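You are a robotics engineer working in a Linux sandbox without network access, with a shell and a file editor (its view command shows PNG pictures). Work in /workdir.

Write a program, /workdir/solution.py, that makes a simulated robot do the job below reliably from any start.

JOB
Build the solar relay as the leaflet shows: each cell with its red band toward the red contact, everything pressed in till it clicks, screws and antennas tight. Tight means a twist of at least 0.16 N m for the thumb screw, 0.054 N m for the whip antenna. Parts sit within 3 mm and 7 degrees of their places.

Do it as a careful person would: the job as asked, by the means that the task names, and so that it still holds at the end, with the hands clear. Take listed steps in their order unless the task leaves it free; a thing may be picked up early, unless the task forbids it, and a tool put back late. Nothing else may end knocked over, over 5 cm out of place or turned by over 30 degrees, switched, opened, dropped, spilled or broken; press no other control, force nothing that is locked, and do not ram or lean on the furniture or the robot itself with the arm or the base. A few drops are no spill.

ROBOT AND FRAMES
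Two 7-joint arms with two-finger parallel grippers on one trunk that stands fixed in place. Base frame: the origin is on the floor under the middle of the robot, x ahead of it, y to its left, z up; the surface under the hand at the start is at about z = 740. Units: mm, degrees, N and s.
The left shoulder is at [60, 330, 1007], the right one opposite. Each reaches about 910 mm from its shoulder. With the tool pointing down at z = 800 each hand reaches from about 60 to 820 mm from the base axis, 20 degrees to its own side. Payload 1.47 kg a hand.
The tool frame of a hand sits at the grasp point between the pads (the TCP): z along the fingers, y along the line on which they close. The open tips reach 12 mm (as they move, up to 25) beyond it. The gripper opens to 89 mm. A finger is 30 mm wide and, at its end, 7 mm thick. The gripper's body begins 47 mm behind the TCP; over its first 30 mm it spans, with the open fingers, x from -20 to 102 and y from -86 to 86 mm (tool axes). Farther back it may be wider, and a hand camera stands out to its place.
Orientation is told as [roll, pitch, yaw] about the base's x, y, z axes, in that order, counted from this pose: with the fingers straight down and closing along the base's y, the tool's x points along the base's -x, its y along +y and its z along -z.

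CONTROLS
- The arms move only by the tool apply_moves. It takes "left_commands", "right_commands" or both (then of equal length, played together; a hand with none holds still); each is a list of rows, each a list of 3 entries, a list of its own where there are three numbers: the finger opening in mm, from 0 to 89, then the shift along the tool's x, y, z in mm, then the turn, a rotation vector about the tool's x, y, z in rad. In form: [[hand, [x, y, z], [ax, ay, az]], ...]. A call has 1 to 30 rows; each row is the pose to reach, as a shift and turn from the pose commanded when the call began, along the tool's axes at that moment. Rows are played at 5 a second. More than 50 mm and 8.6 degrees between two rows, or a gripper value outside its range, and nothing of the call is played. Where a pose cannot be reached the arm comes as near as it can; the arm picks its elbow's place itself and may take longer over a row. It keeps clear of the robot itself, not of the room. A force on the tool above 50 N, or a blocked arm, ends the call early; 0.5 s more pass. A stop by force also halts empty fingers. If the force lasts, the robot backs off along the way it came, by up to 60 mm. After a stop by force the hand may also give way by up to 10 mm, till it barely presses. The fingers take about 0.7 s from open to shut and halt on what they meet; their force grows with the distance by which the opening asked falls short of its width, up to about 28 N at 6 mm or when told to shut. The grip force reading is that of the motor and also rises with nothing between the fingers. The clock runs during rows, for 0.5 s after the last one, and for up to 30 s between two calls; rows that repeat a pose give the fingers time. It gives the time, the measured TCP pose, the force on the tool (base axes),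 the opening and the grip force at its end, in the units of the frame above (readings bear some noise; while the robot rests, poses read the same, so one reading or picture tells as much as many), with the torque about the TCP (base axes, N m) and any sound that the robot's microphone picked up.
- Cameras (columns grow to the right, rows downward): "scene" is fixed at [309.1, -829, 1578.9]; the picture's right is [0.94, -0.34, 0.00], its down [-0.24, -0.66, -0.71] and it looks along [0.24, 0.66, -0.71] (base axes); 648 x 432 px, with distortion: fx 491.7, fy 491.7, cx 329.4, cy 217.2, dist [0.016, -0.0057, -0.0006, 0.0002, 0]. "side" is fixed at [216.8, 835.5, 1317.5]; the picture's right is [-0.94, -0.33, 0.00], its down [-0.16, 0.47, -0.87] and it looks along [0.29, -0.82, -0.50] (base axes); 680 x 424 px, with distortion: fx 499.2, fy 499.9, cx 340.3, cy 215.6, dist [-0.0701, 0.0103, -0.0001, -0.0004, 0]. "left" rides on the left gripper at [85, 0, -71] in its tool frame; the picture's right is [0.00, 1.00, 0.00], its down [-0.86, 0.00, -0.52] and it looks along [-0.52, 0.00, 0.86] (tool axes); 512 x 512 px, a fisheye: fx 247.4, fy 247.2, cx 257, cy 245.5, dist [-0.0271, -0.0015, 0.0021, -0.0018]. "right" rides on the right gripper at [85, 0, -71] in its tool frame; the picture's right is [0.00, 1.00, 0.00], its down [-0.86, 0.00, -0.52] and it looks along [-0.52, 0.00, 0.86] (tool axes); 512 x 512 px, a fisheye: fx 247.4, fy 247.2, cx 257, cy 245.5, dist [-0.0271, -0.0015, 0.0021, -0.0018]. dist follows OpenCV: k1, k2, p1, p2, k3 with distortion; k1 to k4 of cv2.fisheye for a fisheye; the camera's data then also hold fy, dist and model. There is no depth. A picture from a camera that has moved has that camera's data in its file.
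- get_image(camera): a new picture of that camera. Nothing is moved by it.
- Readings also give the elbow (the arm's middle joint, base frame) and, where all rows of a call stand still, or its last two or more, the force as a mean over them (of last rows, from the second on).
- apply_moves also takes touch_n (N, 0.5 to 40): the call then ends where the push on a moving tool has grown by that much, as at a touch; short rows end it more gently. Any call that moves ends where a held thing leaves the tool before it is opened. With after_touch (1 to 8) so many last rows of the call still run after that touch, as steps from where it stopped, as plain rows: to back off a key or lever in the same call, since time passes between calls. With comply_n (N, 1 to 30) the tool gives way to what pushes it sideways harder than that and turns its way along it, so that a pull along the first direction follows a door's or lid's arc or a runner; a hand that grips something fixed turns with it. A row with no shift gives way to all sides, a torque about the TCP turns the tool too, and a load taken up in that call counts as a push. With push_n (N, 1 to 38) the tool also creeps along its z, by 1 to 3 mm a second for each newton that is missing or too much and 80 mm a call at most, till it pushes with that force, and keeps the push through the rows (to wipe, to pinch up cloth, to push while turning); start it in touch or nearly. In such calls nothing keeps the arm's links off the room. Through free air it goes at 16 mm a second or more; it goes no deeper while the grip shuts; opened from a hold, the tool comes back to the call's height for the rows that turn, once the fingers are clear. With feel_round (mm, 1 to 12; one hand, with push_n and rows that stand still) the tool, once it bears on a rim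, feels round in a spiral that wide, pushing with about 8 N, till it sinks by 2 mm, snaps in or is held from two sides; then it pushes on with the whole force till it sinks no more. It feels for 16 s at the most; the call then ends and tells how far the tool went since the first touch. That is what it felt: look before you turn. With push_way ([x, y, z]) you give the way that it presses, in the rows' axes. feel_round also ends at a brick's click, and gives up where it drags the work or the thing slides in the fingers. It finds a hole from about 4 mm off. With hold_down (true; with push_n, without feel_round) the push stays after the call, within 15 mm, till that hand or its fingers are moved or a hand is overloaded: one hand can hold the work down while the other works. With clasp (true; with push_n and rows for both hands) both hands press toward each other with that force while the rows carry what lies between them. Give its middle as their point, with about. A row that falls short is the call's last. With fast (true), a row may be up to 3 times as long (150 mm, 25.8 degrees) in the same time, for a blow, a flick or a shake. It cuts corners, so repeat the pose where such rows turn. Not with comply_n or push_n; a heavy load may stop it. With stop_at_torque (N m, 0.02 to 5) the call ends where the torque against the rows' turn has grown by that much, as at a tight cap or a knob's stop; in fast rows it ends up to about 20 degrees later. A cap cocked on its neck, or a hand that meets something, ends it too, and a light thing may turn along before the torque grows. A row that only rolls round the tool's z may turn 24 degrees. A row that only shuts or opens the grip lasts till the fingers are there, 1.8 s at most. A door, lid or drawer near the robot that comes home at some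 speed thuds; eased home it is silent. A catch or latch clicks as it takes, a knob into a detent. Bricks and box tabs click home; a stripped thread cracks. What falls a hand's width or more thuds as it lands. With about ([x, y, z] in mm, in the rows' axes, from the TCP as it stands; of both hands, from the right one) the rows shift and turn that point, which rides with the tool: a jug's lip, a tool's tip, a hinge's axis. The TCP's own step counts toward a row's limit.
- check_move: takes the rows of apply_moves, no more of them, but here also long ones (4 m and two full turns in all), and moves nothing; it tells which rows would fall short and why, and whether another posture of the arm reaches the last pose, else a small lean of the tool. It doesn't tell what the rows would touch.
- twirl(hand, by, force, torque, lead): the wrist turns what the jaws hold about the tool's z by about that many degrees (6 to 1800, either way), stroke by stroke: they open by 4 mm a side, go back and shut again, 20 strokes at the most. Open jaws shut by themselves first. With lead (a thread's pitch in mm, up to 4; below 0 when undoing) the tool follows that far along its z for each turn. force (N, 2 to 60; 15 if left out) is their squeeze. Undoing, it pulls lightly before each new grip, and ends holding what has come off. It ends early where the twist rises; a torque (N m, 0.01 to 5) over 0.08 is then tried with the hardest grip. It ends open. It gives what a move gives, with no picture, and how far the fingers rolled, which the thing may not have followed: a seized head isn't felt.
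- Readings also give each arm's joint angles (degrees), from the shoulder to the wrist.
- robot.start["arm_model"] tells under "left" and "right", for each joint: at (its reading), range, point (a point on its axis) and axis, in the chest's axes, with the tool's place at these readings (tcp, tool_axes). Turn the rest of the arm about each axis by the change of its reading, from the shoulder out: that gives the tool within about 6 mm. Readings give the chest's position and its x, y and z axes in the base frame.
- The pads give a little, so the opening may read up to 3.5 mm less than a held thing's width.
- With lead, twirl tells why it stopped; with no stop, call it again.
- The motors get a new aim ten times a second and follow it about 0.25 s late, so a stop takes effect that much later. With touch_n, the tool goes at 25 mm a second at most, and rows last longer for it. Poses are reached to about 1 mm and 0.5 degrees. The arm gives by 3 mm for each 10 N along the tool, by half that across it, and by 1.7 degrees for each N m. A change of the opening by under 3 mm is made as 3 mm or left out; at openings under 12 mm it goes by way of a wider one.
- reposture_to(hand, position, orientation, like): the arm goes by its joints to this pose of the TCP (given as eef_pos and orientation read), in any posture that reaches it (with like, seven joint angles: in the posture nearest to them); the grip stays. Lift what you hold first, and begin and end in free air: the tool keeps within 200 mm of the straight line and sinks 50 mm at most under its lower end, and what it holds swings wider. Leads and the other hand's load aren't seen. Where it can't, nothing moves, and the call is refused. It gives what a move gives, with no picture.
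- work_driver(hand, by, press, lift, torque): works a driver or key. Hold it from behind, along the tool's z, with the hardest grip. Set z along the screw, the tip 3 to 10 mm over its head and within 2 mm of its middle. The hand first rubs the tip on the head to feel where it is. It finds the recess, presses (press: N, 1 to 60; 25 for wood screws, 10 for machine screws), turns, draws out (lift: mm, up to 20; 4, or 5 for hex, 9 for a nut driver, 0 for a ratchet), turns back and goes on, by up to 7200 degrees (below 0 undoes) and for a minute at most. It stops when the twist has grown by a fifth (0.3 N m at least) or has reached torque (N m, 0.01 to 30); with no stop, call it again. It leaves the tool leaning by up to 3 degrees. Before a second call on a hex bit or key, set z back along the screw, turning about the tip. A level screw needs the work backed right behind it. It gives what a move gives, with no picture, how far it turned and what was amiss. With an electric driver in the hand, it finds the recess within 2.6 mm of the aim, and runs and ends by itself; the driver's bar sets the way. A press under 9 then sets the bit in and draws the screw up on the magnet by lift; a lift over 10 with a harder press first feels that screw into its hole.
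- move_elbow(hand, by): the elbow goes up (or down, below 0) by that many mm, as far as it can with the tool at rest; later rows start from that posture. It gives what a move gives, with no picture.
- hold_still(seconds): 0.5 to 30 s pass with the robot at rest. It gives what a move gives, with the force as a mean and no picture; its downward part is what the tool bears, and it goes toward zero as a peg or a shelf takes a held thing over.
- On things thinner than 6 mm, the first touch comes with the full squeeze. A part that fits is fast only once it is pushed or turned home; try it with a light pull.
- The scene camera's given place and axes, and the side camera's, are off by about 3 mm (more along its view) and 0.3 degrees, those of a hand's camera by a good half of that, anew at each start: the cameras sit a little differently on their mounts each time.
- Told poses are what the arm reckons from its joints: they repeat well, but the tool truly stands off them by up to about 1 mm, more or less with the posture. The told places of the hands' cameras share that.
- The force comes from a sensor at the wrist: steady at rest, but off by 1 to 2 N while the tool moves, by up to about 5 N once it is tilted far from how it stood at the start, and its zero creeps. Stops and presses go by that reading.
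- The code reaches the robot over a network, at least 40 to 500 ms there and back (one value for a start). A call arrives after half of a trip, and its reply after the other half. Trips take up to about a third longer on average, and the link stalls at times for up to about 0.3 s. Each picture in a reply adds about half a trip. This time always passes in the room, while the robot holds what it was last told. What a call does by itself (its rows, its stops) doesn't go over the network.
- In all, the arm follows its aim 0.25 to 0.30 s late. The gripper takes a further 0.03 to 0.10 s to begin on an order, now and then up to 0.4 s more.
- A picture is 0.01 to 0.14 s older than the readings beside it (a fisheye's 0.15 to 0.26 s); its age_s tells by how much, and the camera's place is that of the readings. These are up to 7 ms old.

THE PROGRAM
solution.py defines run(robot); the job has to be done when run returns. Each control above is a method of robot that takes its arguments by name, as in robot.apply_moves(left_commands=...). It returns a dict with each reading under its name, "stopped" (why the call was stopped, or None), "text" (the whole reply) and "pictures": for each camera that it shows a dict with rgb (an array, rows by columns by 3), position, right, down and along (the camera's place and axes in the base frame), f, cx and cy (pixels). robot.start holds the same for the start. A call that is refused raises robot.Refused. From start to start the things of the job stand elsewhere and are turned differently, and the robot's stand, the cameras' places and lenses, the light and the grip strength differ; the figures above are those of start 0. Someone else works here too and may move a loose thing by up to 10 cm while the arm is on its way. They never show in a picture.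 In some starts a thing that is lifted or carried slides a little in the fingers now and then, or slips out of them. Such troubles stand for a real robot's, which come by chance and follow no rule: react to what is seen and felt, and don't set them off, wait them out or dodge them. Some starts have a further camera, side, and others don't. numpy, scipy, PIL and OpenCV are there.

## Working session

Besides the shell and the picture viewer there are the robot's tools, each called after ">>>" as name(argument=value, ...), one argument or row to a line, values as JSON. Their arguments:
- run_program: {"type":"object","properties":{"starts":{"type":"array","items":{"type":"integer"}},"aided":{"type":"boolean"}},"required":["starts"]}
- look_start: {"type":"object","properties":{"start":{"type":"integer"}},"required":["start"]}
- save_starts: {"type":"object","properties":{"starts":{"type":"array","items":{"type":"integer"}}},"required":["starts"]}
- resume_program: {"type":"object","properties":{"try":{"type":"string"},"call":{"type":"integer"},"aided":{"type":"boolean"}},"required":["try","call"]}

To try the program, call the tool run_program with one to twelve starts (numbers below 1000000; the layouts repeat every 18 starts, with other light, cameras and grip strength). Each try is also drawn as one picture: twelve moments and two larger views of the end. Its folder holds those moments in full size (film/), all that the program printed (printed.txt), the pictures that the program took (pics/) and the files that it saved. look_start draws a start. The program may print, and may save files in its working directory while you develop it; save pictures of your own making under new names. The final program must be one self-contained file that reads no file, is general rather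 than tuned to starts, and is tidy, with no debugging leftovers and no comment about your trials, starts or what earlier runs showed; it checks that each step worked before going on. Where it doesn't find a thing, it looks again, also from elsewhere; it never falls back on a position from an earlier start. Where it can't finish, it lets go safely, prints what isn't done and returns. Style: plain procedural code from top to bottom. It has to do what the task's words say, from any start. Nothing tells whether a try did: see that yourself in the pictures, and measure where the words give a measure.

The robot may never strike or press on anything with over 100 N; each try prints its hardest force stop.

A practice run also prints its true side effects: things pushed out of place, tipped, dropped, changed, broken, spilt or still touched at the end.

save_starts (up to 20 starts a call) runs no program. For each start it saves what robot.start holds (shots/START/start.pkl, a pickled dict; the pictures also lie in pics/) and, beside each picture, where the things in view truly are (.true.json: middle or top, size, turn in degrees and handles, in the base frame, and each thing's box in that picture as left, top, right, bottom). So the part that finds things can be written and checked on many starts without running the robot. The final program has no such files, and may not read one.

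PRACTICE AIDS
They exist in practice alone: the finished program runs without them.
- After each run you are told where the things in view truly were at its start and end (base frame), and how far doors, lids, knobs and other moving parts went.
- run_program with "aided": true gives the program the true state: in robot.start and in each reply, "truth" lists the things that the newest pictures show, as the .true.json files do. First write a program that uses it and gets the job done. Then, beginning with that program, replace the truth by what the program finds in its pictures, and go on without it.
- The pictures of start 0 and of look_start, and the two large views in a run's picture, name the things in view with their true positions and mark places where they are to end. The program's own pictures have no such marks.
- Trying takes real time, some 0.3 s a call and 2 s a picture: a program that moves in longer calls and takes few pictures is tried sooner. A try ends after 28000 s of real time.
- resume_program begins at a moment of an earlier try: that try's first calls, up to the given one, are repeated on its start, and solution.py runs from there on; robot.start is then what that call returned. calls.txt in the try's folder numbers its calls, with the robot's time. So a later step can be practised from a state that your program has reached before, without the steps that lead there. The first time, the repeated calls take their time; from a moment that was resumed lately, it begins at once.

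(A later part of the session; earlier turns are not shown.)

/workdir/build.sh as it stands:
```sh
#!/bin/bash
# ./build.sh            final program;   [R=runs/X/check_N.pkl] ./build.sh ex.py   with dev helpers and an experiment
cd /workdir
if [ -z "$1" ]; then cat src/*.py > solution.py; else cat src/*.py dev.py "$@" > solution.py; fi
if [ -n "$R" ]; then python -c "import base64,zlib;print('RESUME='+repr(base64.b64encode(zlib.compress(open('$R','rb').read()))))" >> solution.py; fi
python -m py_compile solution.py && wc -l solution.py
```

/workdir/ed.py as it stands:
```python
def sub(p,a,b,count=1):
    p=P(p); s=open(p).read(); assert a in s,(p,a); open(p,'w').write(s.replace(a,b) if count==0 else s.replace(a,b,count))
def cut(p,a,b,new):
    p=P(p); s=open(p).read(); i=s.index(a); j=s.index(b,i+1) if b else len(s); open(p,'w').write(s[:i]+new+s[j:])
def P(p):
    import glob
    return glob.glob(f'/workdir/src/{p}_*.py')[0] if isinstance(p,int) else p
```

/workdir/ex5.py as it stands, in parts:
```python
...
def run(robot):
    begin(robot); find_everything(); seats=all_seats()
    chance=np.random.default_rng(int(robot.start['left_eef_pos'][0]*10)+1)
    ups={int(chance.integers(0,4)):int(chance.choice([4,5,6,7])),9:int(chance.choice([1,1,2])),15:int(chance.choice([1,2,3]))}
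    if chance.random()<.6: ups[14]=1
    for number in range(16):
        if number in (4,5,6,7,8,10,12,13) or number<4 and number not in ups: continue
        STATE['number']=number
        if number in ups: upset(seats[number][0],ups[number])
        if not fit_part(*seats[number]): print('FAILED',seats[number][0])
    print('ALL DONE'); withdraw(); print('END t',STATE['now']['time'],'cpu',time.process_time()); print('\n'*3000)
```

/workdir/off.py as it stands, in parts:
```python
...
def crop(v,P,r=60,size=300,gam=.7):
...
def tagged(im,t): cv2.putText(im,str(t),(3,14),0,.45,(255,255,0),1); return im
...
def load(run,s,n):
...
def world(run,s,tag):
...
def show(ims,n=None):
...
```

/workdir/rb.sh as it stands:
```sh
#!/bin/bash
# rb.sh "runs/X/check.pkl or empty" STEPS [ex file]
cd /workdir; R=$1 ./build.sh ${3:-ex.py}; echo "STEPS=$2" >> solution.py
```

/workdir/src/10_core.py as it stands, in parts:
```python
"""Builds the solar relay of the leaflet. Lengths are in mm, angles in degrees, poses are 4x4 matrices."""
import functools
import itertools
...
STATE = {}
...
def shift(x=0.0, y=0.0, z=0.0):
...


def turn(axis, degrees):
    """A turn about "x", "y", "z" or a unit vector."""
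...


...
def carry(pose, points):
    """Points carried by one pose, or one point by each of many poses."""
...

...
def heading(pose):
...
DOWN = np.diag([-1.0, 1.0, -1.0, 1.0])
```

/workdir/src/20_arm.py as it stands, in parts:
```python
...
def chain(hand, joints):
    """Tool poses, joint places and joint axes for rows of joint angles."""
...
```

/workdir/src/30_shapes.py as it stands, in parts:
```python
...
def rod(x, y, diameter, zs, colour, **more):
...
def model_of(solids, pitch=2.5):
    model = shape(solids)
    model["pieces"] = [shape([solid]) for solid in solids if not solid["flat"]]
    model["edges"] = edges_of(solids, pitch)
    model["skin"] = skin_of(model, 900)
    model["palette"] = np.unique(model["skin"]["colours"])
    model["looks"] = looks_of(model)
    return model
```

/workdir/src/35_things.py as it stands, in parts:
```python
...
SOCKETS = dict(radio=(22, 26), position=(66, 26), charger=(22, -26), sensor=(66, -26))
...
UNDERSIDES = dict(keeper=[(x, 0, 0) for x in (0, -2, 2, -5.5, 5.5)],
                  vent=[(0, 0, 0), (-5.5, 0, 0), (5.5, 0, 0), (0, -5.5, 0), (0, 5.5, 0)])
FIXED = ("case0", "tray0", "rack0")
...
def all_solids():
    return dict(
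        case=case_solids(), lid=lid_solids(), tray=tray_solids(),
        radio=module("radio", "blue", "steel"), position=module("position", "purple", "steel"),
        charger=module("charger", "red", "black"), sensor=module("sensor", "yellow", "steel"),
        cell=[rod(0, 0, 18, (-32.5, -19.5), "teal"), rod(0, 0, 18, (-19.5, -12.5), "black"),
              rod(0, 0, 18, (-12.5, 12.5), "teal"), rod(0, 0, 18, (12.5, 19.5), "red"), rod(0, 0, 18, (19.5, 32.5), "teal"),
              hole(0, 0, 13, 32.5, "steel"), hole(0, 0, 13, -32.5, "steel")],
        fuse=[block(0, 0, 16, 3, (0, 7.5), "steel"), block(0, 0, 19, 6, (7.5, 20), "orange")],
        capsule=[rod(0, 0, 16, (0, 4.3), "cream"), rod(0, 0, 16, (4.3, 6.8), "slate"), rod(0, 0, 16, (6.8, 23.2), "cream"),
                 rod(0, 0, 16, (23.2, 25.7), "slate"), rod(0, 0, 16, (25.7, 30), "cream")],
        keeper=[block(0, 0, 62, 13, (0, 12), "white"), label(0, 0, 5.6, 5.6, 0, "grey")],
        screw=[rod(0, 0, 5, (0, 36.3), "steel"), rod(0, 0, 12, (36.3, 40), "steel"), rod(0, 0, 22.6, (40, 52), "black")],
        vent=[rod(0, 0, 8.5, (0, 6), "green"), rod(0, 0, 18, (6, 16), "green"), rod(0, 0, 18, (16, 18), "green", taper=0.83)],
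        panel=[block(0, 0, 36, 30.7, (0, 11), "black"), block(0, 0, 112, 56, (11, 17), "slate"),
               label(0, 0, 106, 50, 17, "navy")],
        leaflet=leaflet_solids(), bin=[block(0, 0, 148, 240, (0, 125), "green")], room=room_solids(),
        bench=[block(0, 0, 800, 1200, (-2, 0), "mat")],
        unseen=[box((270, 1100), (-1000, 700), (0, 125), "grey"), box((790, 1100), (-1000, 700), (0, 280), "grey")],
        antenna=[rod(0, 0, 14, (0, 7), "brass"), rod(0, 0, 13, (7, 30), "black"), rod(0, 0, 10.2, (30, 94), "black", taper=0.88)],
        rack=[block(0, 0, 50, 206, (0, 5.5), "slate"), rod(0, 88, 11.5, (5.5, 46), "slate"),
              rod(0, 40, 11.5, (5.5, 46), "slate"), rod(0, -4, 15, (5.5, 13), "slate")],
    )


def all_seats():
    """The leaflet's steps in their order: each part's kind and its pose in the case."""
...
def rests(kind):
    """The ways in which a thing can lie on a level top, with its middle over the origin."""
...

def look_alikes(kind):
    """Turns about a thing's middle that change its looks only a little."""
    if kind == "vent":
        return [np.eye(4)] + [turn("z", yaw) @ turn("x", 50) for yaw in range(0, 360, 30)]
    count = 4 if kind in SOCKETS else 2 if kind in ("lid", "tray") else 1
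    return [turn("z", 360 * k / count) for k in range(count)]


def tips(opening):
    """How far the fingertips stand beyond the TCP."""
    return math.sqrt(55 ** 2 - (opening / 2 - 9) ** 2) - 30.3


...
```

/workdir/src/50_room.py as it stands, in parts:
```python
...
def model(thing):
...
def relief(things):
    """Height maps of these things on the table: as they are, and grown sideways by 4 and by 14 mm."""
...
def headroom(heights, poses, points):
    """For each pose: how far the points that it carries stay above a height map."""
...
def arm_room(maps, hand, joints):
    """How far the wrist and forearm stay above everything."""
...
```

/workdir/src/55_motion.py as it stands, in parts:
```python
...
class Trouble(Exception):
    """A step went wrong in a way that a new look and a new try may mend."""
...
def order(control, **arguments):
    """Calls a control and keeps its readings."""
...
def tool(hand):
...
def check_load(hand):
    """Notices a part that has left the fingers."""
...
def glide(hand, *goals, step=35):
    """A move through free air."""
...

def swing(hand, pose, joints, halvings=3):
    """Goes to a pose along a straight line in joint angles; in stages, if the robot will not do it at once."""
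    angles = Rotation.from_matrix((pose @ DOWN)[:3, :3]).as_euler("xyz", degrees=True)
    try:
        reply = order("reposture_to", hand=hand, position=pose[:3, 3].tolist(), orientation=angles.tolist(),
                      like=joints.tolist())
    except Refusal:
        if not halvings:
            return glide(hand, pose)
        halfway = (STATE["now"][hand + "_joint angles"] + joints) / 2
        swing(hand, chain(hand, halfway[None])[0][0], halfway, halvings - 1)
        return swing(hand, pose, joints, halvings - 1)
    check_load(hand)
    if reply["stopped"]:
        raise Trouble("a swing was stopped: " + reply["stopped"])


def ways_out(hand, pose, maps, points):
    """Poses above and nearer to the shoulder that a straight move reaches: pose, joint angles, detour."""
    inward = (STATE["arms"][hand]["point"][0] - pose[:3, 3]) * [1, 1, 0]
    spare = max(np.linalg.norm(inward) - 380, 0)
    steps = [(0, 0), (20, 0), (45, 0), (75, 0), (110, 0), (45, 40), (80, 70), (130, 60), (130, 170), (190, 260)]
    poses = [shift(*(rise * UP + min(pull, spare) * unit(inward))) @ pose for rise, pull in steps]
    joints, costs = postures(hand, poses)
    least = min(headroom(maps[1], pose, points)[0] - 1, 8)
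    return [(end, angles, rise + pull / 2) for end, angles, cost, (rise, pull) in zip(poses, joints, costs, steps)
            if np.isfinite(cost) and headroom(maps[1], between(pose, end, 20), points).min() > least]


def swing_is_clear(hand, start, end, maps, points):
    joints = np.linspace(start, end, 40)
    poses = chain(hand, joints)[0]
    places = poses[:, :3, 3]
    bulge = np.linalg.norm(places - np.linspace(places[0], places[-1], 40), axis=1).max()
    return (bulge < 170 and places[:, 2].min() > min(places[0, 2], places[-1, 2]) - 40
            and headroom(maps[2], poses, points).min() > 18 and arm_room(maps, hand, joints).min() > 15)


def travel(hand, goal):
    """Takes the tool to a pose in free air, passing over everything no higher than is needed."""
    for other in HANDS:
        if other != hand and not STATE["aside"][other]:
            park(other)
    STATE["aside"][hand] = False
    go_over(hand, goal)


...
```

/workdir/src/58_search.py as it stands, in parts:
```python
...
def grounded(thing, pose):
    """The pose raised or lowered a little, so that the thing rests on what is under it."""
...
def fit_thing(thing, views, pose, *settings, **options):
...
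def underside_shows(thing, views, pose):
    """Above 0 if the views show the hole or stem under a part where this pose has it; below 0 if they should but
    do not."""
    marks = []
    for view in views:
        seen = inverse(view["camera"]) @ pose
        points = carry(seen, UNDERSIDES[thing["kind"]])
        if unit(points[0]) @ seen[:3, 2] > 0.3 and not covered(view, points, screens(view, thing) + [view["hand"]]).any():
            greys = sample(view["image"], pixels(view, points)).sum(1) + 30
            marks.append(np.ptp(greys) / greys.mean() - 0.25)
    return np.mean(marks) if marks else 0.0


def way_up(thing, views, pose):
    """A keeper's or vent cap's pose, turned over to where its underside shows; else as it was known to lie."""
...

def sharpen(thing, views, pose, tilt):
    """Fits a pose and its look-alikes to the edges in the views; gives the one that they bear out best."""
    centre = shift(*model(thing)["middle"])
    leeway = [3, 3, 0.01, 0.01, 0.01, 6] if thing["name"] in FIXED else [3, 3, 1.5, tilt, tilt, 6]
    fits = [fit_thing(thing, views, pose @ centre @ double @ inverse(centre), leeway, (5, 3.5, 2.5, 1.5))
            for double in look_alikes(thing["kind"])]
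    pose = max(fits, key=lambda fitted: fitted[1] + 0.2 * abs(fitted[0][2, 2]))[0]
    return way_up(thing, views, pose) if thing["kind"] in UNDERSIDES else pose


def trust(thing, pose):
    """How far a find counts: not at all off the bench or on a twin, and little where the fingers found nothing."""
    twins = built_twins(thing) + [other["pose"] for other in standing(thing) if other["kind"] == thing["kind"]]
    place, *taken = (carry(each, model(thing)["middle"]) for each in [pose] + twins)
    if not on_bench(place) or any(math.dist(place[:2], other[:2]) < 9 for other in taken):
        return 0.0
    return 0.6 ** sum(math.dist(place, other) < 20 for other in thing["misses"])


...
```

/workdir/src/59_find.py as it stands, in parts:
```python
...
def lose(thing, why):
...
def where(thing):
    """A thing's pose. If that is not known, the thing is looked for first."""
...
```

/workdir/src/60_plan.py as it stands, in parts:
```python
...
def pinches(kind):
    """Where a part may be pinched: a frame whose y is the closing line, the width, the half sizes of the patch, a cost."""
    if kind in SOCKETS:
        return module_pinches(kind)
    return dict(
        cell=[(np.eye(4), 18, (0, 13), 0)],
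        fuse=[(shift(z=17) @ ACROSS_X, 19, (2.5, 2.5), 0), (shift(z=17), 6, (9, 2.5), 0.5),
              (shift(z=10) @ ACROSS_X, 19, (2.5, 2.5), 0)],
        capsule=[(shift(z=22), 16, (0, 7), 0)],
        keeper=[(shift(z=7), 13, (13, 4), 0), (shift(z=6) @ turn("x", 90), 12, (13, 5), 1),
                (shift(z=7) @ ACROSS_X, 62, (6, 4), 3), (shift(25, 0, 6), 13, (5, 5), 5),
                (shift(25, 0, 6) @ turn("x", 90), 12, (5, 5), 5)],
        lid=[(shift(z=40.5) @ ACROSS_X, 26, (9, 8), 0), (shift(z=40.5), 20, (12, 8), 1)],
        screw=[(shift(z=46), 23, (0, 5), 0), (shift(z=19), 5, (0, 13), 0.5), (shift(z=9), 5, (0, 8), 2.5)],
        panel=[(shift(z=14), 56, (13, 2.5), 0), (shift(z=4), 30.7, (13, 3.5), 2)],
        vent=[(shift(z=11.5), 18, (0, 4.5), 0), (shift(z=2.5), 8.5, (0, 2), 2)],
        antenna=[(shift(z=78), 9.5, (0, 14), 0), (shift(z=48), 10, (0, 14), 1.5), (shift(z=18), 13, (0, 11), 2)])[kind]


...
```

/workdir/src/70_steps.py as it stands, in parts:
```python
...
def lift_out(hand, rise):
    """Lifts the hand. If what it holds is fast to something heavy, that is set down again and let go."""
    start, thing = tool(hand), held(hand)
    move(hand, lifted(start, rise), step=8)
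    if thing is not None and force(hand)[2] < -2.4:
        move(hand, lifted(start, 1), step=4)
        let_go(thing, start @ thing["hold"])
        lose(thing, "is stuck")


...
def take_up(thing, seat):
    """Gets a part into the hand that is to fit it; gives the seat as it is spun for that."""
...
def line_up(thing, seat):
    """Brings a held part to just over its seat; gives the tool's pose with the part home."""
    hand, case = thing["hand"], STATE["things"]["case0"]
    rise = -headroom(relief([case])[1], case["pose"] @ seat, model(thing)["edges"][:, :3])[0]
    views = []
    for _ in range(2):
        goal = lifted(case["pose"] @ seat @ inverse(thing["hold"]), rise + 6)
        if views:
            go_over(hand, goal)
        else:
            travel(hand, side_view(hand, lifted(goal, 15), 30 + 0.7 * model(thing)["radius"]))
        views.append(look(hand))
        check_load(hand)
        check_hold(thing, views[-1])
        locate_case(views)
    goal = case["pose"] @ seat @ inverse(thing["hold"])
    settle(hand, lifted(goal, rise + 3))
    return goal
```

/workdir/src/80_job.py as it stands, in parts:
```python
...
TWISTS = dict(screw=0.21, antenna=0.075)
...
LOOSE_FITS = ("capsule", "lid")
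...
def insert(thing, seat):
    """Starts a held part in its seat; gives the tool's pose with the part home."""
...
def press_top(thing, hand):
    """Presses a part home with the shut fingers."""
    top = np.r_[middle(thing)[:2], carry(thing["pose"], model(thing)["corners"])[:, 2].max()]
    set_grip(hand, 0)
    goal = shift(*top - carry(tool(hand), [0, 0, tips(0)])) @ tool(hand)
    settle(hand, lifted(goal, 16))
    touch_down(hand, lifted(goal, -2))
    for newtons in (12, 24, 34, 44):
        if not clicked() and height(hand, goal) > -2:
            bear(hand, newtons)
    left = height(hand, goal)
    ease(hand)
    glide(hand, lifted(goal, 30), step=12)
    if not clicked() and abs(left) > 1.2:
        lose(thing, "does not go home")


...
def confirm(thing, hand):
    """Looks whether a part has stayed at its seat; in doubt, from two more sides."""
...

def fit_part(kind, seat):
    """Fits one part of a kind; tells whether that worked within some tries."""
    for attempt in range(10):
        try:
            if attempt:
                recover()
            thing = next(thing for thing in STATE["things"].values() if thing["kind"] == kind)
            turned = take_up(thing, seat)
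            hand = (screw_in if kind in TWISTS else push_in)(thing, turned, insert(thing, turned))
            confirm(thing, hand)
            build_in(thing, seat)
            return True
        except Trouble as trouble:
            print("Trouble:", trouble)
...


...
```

```bash
cd /workdir && grep -v '^$' runs/031_start3/printed.txt | awk '/^UPSET vent/{p=1} p' | grep -v '  case #' | cut -c1-170 | head -44; echo; grep -v '^$' runs/031_start16/printed.txt | awk '/^UPSET vent/{p=1} p' | grep -v '  case #' | cut -c1-170 | head -12
```

```text
UPSET vent 1
vent0 right cost 6.7 lean 30 w 18.0 at [728.4 -528.8 749] STOP t 683.6 call 343 cpu 160
   search #71 vent0 1.29 [-1.1 -0.9 0 0 0 -1.5] up [0 0 1] ERR [-0.8 -0.7 0] 7 tilt 0
   shut 18.8 [-0.5 0.1 -0.6] F [0.5 0 0.4] open 18.8 t 702.7
   hold #72 [0.7 0 -2 0 0 0] ERR [-0.5 -1.8 3.4] 50 tilt 50
   touch [-0.2 -0.1 6.7] F [-0.6 -0.2 0.4] open 18.8 t 713.0
vent0 right cost 1.9 lean 40 w 18.0 at [585 -305 749.1]  t 715.5 call 360 cpu 162
   search #74 vent0 1.13 [0.1 2.2 0 -0.1 0 -6.9] up [0 0.8 0.6] ERR [0.1 0.2 1.1] 50 tilt 50
   shut 18.4 [-0.4 0.2 0] F [0.1 0.1 0.2] open 18.4 t 731.7
   hold #75 [0 0 0.4 0 0 0] ERR [0.1 0.6 0.4] 89 tilt 90
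   touch [-0.2 0.6 4.5] F [-0.4 -0.5 0.2] open 18.4 t 743.4
UPSET done
   search #77 vent0 1.19 [360.2 204.5 749] up [0 0 -1] ERR [0.2 -0.5 -1] 90 tilt 90
   search #79 vent0 1.18 [-1.1 1.2 0.2 -119.3 -55.4 2.5] up [0.5 -0.6 0.7] ERR [-0.9 0.7 -0.8] 71 tilt 90
vent0 right cost 3.9 lean 48 w 18.0 at [359.1 205.7 749.2]  t 767.3 call 390 cpu 168
   search #81 vent0 1.22 [1.2 -0.8 -0.2 -44.2 -19.9 -5.7] up [0 0 1] ERR [0.3 -0.1 -1] 90 tilt 90
vent0 right cost 1.9 lean 0 w 18.0 at [360.3 204.9 749]  t 779.7 call 396 cpu 171
   search #83 vent0 1.16 [-0.6 0.1 0 -8 179.8 0] up [0 0 -1] ERR [-0.3 -0.1 -1] 90 tilt 90
vent0 right cost 11.6 lean 0 w 8.5 at [359.7 204.9 749] PASS t 788.7 call 401 cpu 175
   search #85 vent0 1.08 [-1.1 -0.1 0 0 0 -5.2] up [0 0 -1] ERR [-1.4 -0.2 -1] 90 tilt 90
     >> apply_moves stopped in row 1 (right hand): the force on the tool passed its limit at 50 N 
   shut 0.0 [-0.4 0.2 29] F [-0.2 0.4 -0.3] open 19.9 t 814.5
Trouble: the vent0 is not between the fingers
   search #87 vent0 1.17 [356.8 213 749.1] up [0 0.8 0.6] ERR [-0.2 0 0.1] 88 tilt 90
   search #89 vent0 1.04 [0.8 0 -0.1 116.7 57.2 -0.4] up [0 0 -1] ERR [0.6 0 0] 90 tilt 90
vent0 right cost 11.9 lean 0 w 8.5 at [357.6 213 749] PASS t 845.5 call 424 cpu 191
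   search #91 vent0 1.28 [-0.2 -0.3 0 0 0 -6.7] up [0 0 -1] ERR [0.4 -0.3 0] 90 tilt 90
   shut 18.1 [0.2 0.1 31.1] F [0.2 -0.2 0.4] open 20.7 t 874.4
Trouble: the fingers missed the vent
vent0 right cost 11.6 lean 0 w 8.5 at [357.4 212.7 749] PASS t 875.9 call 439 cpu 195
   search #93 vent0 1.26 [0 0.4 0 0 0 5.3] up [0 0 -1] ERR [1.4 0.1 0] 90 tilt 90
   shut 18.1 [0.2 0.1 29.5] F [0.4 -0.2 0.1] open 20.7 t 892.6
Trouble: the fingers missed the vent
vent0 right cost 11.6 lean 0 w 8.5 at [357.4 213.1 749] PASS t 894.2 call 450 cpu 199
   search #95 vent0 1.06 [-1.8 0.3 0.1 -96.7 -87 2.9] up [0 0.8 0.6] ERR [-0.4 0.4 0.1] 74 tilt 90
vent0 right cost 3.7 lean 50 w 18.0 at [355.6 213.4 749]  t 903.2 call 455 cpu 201
   search #97 vent0 1.13 [1 -0.6 0 88.8 94.9 2.3] up [0 0 -1] ERR [0.7 -0.3 0] 90 tilt 90
vent0 right cost 11.6 lean 0 w 8.5 at [356.7 212.7 749] PASS t 914.0 call 460 cpu 205
   search #99 vent0 1.07 [-0.5 -0.2 0 0 0 0.2] up [0 0 -1] ERR [0.1 -0.5 0] 90 tilt 90
   shut 0.0 [0.6 -2.7 24.4] F [-0.3 0 0] open 19.9 t 935.9
Trouble: the vent0 is not between the fingers
   search #101 vent0 1.20 [365.8 217.4 749] up [0 0 1] ERR [0.8 -1.6 -1] 90 tilt 90
   search #103 vent0 1.18 [-1.4 1.6 0.1 26.4 42.5 6.8] up [0 0.8 0.6] ERR [-0.6 0 -0.9] 69 tilt 90
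vent0 right cost 4.0 lean 50 w 18.0 at [364.4 219 749.1]  t 964.9 call 481 cpu 219

UPSET vent 1
vent0 right cost 7.6 lean 30 w 18.0 at [740.7 -257.1 749] STOP t 1115.2 call 559 cpu 276
     >> apply_moves stopped in row 3 (right hand): the force on the tool passed its limit at 52 N 
upset failed a move was stopped: stopped in row 3 (right hand): the force on the tool passed its limit at 52 N (the readings are from after the stop); the commanded pose 
     >> apply_moves stopped in row 3 (right hand): the held thing left the tool
UPSET done
vent0 right cost 0.4 lean 0 w 18.0 at [740.7 -257.1 749]  t 1128.3 call 565 cpu 278
   search #135 vent0 nothing
Trouble: the vent0 is not where it was
     >> apply_moves heard: pop stopped in row 4 (right hand): the held thing left the tool
     >> reposture_to stopped (right hand): the held thing left the tool
a swing was stopped: stopped (right hand): the held thing left the tool; the commanded pose is now the measured one
```

```bash
cd /workdir && export OMP_NUM_THREADS=1 && cat > t11.py <<'E'
from off import *
ims=[]
for n in (76,77,78,79,80,81,82,83,84,85,86,87,88,89,90,91):
    v=load(31,3,n); t=[t for t in v['truth'] if t['name']=='vent cap']
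    ims.append(tagged(crop(v,t[0]['centre'],24,140),f'{n} {t[0]["tilt"]}'))
show(ims,8)
E
python t11.py
```

```text
(no output)
```

View /workdir/x.png

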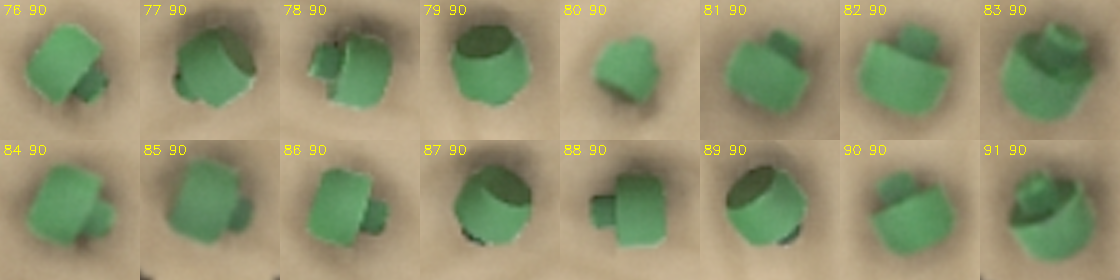

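```bash
cd /workdir && export OMP_NUM_THREADS=1 && cat > t13.py <<'E'
from off import *
import re
cases=[(31,3,n) for n in (77,79,81,83,85,87,89,91,74)]+[(30,1,207),(30,1,212),(30,1,214),(30,1,216),(30,3,87),(30,3,94),(30,3,96),(30,9,156),(30,9,158),(30,9,164),(30,16,233),(30,16,240),(29,17,113),(29,19,103),(29,27,109),(28,5,140),(28,8,110),(28,14,109),(28,15,110)]
variants=dict(a=[rod(0,0,8.5,(0,6),"green"),rod(0,0,18,(6,16),"green"),rod(0,0,18,(16,18),"green",taper=.83)],
 b=[rod(0,0,8.5,(0,6),"green"),rod(0,0,18.7,(6,13.5),"green"),rod(0,0,18.7,(13.5,18),"green",taper=.75)])
STATE['models']['vent']=model_of(variants[sys.argv[1]],2.5)
for run,s,n in cases:
    vs=[load(run,s,k) for k in (n-1,n)]; th=STATE['things']['vent0']; t=[t for t in vs[1]['truth'] if t['name']=='vent cap'][0]
    for v in vs: v['loads']=[]
    c=np.array(t['centre'])+(1,-1,0); out=[]; t0=time.time()
    for k,r in enumerate(rests('vent')):
        fits=[]
        for yaw in range(0,360,30 if abs(r[2,2])<.9 else 360):
            P=turn('z',yaw)@r; P=shift(*(c-carry(P,model(th)['middle'])))@P; P=grounded(th,P)
            fits.append(fit_thing(th,vs,P,[3,3,1.5,.7,.7,10],(5,3.5,2.5,1.5)))
        P,sup=max(fits,key=lambda f:f[1]); out.append(f"{sup:.2f}/{underside_shows(th,vs,P):+.2f}")
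    print(run,s,n,f"t{t['tilt']:3d}",*out,f'{time.time()-t0:.0f}s',flush=True)
E
(python t13.py a > k.txt 2>&1 &) ; python t13.py b > k2.txt; sleep 3; paste k.txt <(cut -d' ' -f4- k2.txt)
```

```text
31 3 77 t 90 0.43/+0.00 0.61/+0.00 0.36/+0.16 0.47/+0.00 1s	t 90 0.41/+0.00 0.64/+0.00 0.45/+0.17 0.50/+0.00 1s
31 3 79 t 90 0.52/+0.00 0.62/+0.00 0.48/+0.24 0.53/+0.00 1s	t 90 0.55/+0.00 0.67/+0.00 0.52/+0.17 0.52/+0.00 1s
31 3 81 t 90 0.42/+0.00 0.49/+0.00 0.33/+0.02 0.47/+0.00 1s	t 90 0.41/+0.00 0.52/+0.00 0.37/+0.02 0.46/+0.00 1s
31 3 83 t 90 0.40/+0.00 0.52/+0.14 0.25/+0.19 0.38/+0.00 1s	t 90 0.40/+0.00 0.47/+0.12 0.27/+0.12 0.44/+0.00 1s
31 3 85 t 90 0.30/+0.00 0.53/+0.00 0.31/+0.12 0.38/+0.00 1s	t 90 0.34/+0.00 0.51/+0.00 0.31/+0.12 0.39/+0.00 1s
31 3 87 t 90 0.43/+0.00 0.69/+0.00 0.45/+0.19 0.54/+0.00 1s	t 90 0.48/+0.00 0.74/+0.00 0.47/+0.23 0.48/+0.00 1s
31 3 89 t 90 0.45/+0.00 0.62/+0.00 0.40/+0.21 0.44/+0.00 1s	t 90 0.40/+0.00 0.64/+0.00 0.41/+0.19 0.45/+0.00 1s
31 3 91 t 90 0.45/+0.00 0.56/+0.02 0.30/-0.01 0.38/+0.00 1s	t 90 0.43/+0.00 0.49/+0.01 0.31/+0.06 0.40/+0.00 1s
31 3 74 t 50 0.42/+0.00 0.36/+0.20 0.29/+0.30 0.45/+0.00 1s	t 50 0.40/+0.00 0.39/+0.34 0.27/+0.25 0.44/+0.00 1s
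30 1 207 t  0 0.69/+0.00 0.42/+0.00 0.48/+0.16 0.48/+0.00 1s	t  0 0.65/+0.00 0.51/+0.00 0.48/-0.05 0.48/+0.00 1s
30 1 212 t180 0.58/+0.00 0.42/+0.13 0.51/+0.35 0.44/+0.00 1s	t180 0.61/+0.00 0.40/+0.26 0.51/+0.35 0.47/+0.00 1s
30 1 214 t180 0.62/+0.00 0.42/+0.00 0.53/+0.27 0.51/+0.00 1s	t180 0.65/+0.00 0.41/+0.00 0.59/+0.24 0.54/+0.00 1s
30 1 216 t180 0.62/+0.00 0.38/+0.04 0.53/+0.23 0.43/+0.00 1s	t180 0.63/+0.00 0.36/+0.00 0.57/+0.24 0.46/+0.00 1s
30 3 87 t  0 0.65/+0.00 0.42/+0.30 0.41/-0.17 0.50/+0.00 1s	t  0 0.64/+0.00 0.43/+0.08 0.44/-0.20 0.50/+0.00 1s
30 3 94 t180 0.60/+0.00 0.38/+0.00 0.48/+0.33 0.49/+0.00 1s	t180 0.59/+0.00 0.39/+0.00 0.51/+0.31 0.47/+0.00 1s
30 3 96 t180 0.51/+0.00 0.40/+0.33 0.50/+0.27 0.47/+0.00 1s	t180 0.60/+0.00 0.43/+0.00 0.58/+0.25 0.53/+0.00 1s
30 9 156 t 49 0.41/+0.00 0.49/+0.00 0.36/+0.37 0.57/+0.00 1s	t 49 0.42/+0.00 0.49/+0.00 0.37/+0.36 0.56/+0.00 1s
30 9 158 t 49 0.43/+0.00 0.43/+0.00 0.39/+0.33 0.65/+0.00 1s	t 49 0.47/+0.00 0.44/+0.00 0.43/+0.21 0.64/+0.00 1s
30 9 164 t180 0.60/+0.00 0.42/+0.21 0.60/+0.24 0.50/+0.00 1s	t180 0.60/+0.00 0.44/+0.21 0.63/+0.23 0.51/+0.00 1s
30 16 233 t  0 0.69/+0.00 0.36/+0.00 0.44/-0.20 0.46/+0.00 1s	t  0 0.66/+0.00 0.37/+0.00 0.46/-0.23 0.46/+0.00 1s
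30 16 240 t180 0.57/+0.00 0.39/+0.00 0.54/+0.25 0.44/+0.00 1s	t180 0.56/+0.00 0.43/+0.00 0.57/+0.25 0.48/+0.00 1s
29 17 113 t  0 0.67/+0.00 0.42/+0.00 0.46/-0.11 0.45/+0.00 1s	t  0 0.64/+0.00 0.46/+0.00 0.44/-0.20 0.45/+0.00 1s
29 19 103 t  0 0.62/+0.00 0.45/+0.00 0.44/+0.07 0.47/+0.00 1s	t  0 0.59/+0.00 0.47/+0.00 0.46/+0.01 0.47/+0.00 1s
29 27 109 t  0 0.60/+0.00 0.39/+0.14 0.39/-0.09 0.39/+0.00 1s	t  0 0.56/+0.00 0.35/+0.00 0.39/-0.17 0.39/+0.00 1s
28 5 140 t  0 0.70/+0.00 0.51/+0.00 0.55/+0.07 0.50/+0.00 1s	t  0 0.69/+0.00 0.56/+0.00 0.53/-0.08 0.54/+0.00 1s
28 8 110 t  0 0.75/+0.00 0.47/+0.20 0.49/-0.18 0.43/+0.00 1s	t  0 0.70/+0.00 0.47/+0.13 0.48/-0.18 0.45/+0.00 1s
28 14 109 t  0 0.68/+0.00 0.42/+0.06 0.51/-0.18 0.41/+0.00 1s	t  0 0.71/+0.00 0.43/+0.03 0.52/-0.18 0.45/+0.00 1s
28 15 110 t  0 0.52/+0.00 0.37/+0.00 0.40/-0.23 0.46/+0.00 1s	t  0 0.59/+0.00 0.39/+0.00 0.46/-0.23 0.49/+0.00 1s
```

```bash
cd /workdir && export OMP_NUM_THREADS=1 && cat > e.py <<'E'
from ed import *
cut(35,'def look_alikes','def tips','')
sub(35,'vent=[rod(0, 0, 8.5, (0, 6), "green"), rod(0, 0, 18, (6, 16), "green"), rod(0, 0, 18, (16, 18), "green", taper=0.83)]',
 'vent=[rod(0, 0, 8.5, (0, 6), "green"), rod(0, 0, 18.6, (6, 14), "green"),\n              rod(0, 0, 18.6, (14, 18), "green", taper=0.77)]')
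sub(60,'vent=[(shift(z=11.5), 18, (0, 4.5), 0)','vent=[(shift(z=11), 18.4, (0, 4), 0)')
sub(58,'greys.mean() - 0.25)','greys.mean() - 0.3)')
cut(58,'def sharpen','def trust','''def look_alikes(thing, pose):
    """Poses about the same middle in which a thing looks much the same."""
    centre = model(thing)["middle"]
    if thing["kind"] == "vent":
        ways = [np.eye(4)] + [turn("z", yaw) @ turn("x", tilt) for tilt in (50, 90) for yaw in range(0, 360, 30)]
        return [pose] + [grounded(thing, shift(*carry(pose, centre)) @ way @ shift(*-centre)) for way in ways]
    count = 4 if thing["kind"] in SOCKETS else 2 if thing["kind"] in ("lid", "tray") else 1
    return [pose @ shift(*centre) @ turn("z", 360 * k / count) @ shift(*-centre) for k in range(count)]


def sharpen(thing, views, pose, tilt):
    """Fits a pose and its look-alikes to the edges in the views; gives the one that they bear out best."""
    leeway = [3, 3, 0.01, 0.01, 0.01, 6] if thing["name"] in FIXED else [3, 3, 1.5, tilt, tilt, 6]
    fits = [fit_thing(thing, views, double, leeway, (5, 3.5, 2.5, 1.5)) for double in look_alikes(thing, pose)]
    pose = max(fits, key=lambda fitted: fitted[1])[0]
    return way_up(thing, views, pose) if thing["kind"] in UNDERSIDES else pose


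''')
sub(70,'''    rise = -headroom(relief([case])[1], case["pose"] @ seat, model(thing)["edges"][:, :3])[0]
''','''    rise = -headroom(relief([case])[1], case["pose"] @ seat, model(thing)["surface"])[0]
''')
sub(30,'''    model["palette"] =''','''    model["surface"] = np.r_[model["corners"], model["edges"][:, :3], model["skin"]["points"]]
    model["palette"] =''')
cut(55,'def swing(','def ways_out','''def swing(hand, pose, joints, halvings=3):
    """Goes to a pose along a straight line in joint angles; in stages, if the arc is wide or the robot refuses it."""
    now = np.array(STATE["now"][hand + "_joint angles"])
    places = chain(hand, np.linspace(now, joints, 20))[0][:, :3, 3]
    bulge = np.linalg.norm(places - np.linspace(places[0], places[-1], 20), axis=1).max()
    if bulge < 170 and places[:, 2].min() > places[[0, -1], 2].min() - 40:
        angles = Rotation.from_matrix((pose @ DOWN)[:3, :3]).as_euler("xyz", degrees=True)
        with contextlib.suppress(Refusal):
            reply = order("reposture_to", hand=hand, position=pose[:3, 3].tolist(), orientation=angles.tolist(),
                          like=joints.tolist())
            check_load(hand)
            if reply["stopped"]:
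                raise Trouble("a swing was stopped: " + reply["stopped"])
            return
    if not halvings:
        return glide(hand, pose)
    halfway = (now + joints) / 2
    swing(hand, chain(hand, halfway[None])[0][0], halfway, halvings - 1)
    swing(hand, pose, joints, halvings - 1)


''')
cut(55,'def swing_is_clear','def travel(','''def swing_is_clear(hand, start, end, maps, points):
    joints = np.linspace(start, end, 50)
    return headroom(maps[2], chain(hand, joints)[0], points).min() > 18 and arm_room(maps, hand, joints).min() > 15


''')
sub(10,'import functools','import contextlib\nimport functools')
sub(80,'''    goal = shift(*top - carry(tool(hand), [0, 0, tips(0)])) @ tool(hand)
''','''    goal = shift(*top) @ turn("z", heading(tool(hand) @ DOWN)) @ DOWN @ shift(z=-tips(0))
''')
sub(80,'abs(left) > 1.2','abs(left) > 1.5')
sub(70,'''        lose(thing, "is stuck")''','''        thing["stuck"] = thing["pose"]
        lose(thing, "is stuck")''')
sub(80,'''def fit_part(kind, seat):''','''def snapped_in(thing, seat):
    """Whether a push fit has gone home unheard: it lies in its seat, and held fast when it was pulled at."""
    if "stuck" not in thing or thing["kind"] in TWISTS or thing["kind"] in LOOSE_FITS:
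        return False
    home = where(STATE["things"]["case0"]) @ seat
    return math.dist(*(carry(pose, model(thing)["middle"]) for pose in (thing["stuck"], home))) < 3


def fit_part(kind, seat):''')
sub(80,'''            turned = take_up(thing, seat)
            hand = (screw_in if kind in TWISTS else push_in)(thing, turned, insert(thing, turned))
            confirm(thing, hand)
''','''            if not snapped_in(thing, seat):
                turned = take_up(thing, seat)
                hand = (screw_in if kind in TWISTS else push_in)(thing, turned, insert(thing, turned))
                confirm(thing, hand)
''')
E
python e.py; cat > t12.py <<'E'
from off import *
cases=[(31,3,n) for n in (77,79,81,83,85,87,89,91,74)]+[(30,1,207),(30,1,212),(30,1,214),(30,1,216),(30,3,87),(30,3,94),(30,3,96),(30,9,156),(30,9,158),(30,9,164),(30,16,233),(30,16,240),(29,17,113),(29,19,103),(29,27,109),(28,5,140),(28,8,110),(28,14,109),(28,15,110)]
out=[]
for run,s,n in cases:
    vs=[load(run,s,k) for k in (n-1,n)]; th=STATE['things']['vent0']; t=[t for t in vs[1]['truth'] if t['name']=='vent cap'][0]
    for v in vs: v['loads']=[]
    th['last']=th['pose'] if th['pose'] is not None else th['last']; th['pose']=None
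    Q,sc=old_search(th,vs,(np.array(t['centre']),25),count=1); out.append(f"{t['tilt']}→{np.degrees(np.arccos(Q[2,2].clip(-1,1))):.0f}")
print(*out)
world(28,13,'step14')
for k,seat in all_seats():
    c=STATE['things']['case0']; m=STATE['models'][k]
    if k=='panel': print(k,[-headroom(relief([c])[1],c['pose']@seat,p)[0].round(1) for p in (m['edges'][:,:3],m['surface'])])
for step in (0,4,5,7,9,11,12,15,16):
    world(28,13,f'step{step}'); k,seat=all_seats()[step]; c=STATE['things']['case0']; m=STATE['models'][k]
    print(k,[-headroom(relief([c])[1],c['pose']@seat,p)[0].round(1) for p in (m['edges'][:,:3],m['surface'])],end=' ')
E
python t12.py
```

```text
90→90 90→90 90→90 90→90 90→90 90→90 90→90 90→90 50→50 0→0 180→180 180→180 180→180 0→0 180→180 180→180 49→50 49→50 180→180 0→0 180→180 0→0 0→0 0→0 0→0 0→0 0→0 0→0
panel [np.float32(-9.0), np.float32(11.0)]
radio [np.float32(53.5), np.float32(53.5)] fuse [np.float32(6.3), np.float32(6.3)] cell [np.float32(18.1), np.float32(18.1)] capsule [np.float32(20.9), np.float32(22.0)] keeper [np.float32(9.0), np.float32(9.1)] lid [np.float32(5.0), np.float32(19.0)] screw [np.float32(36.0), np.float32(36.0)] vent [np.float32(6.0), np.float32(6.0)] antenna [np.float32(6.0), np.float32(6.0)] 
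```

```bash
cd /workdir && sed -i 's/for number in range(16):/for number in range(18):/; /if number in (4,5,6,7,8,10,12,13)/d' ex5.py && ./rb.sh "" "[]" ex5.py
```

```text
2382 solution.py
```

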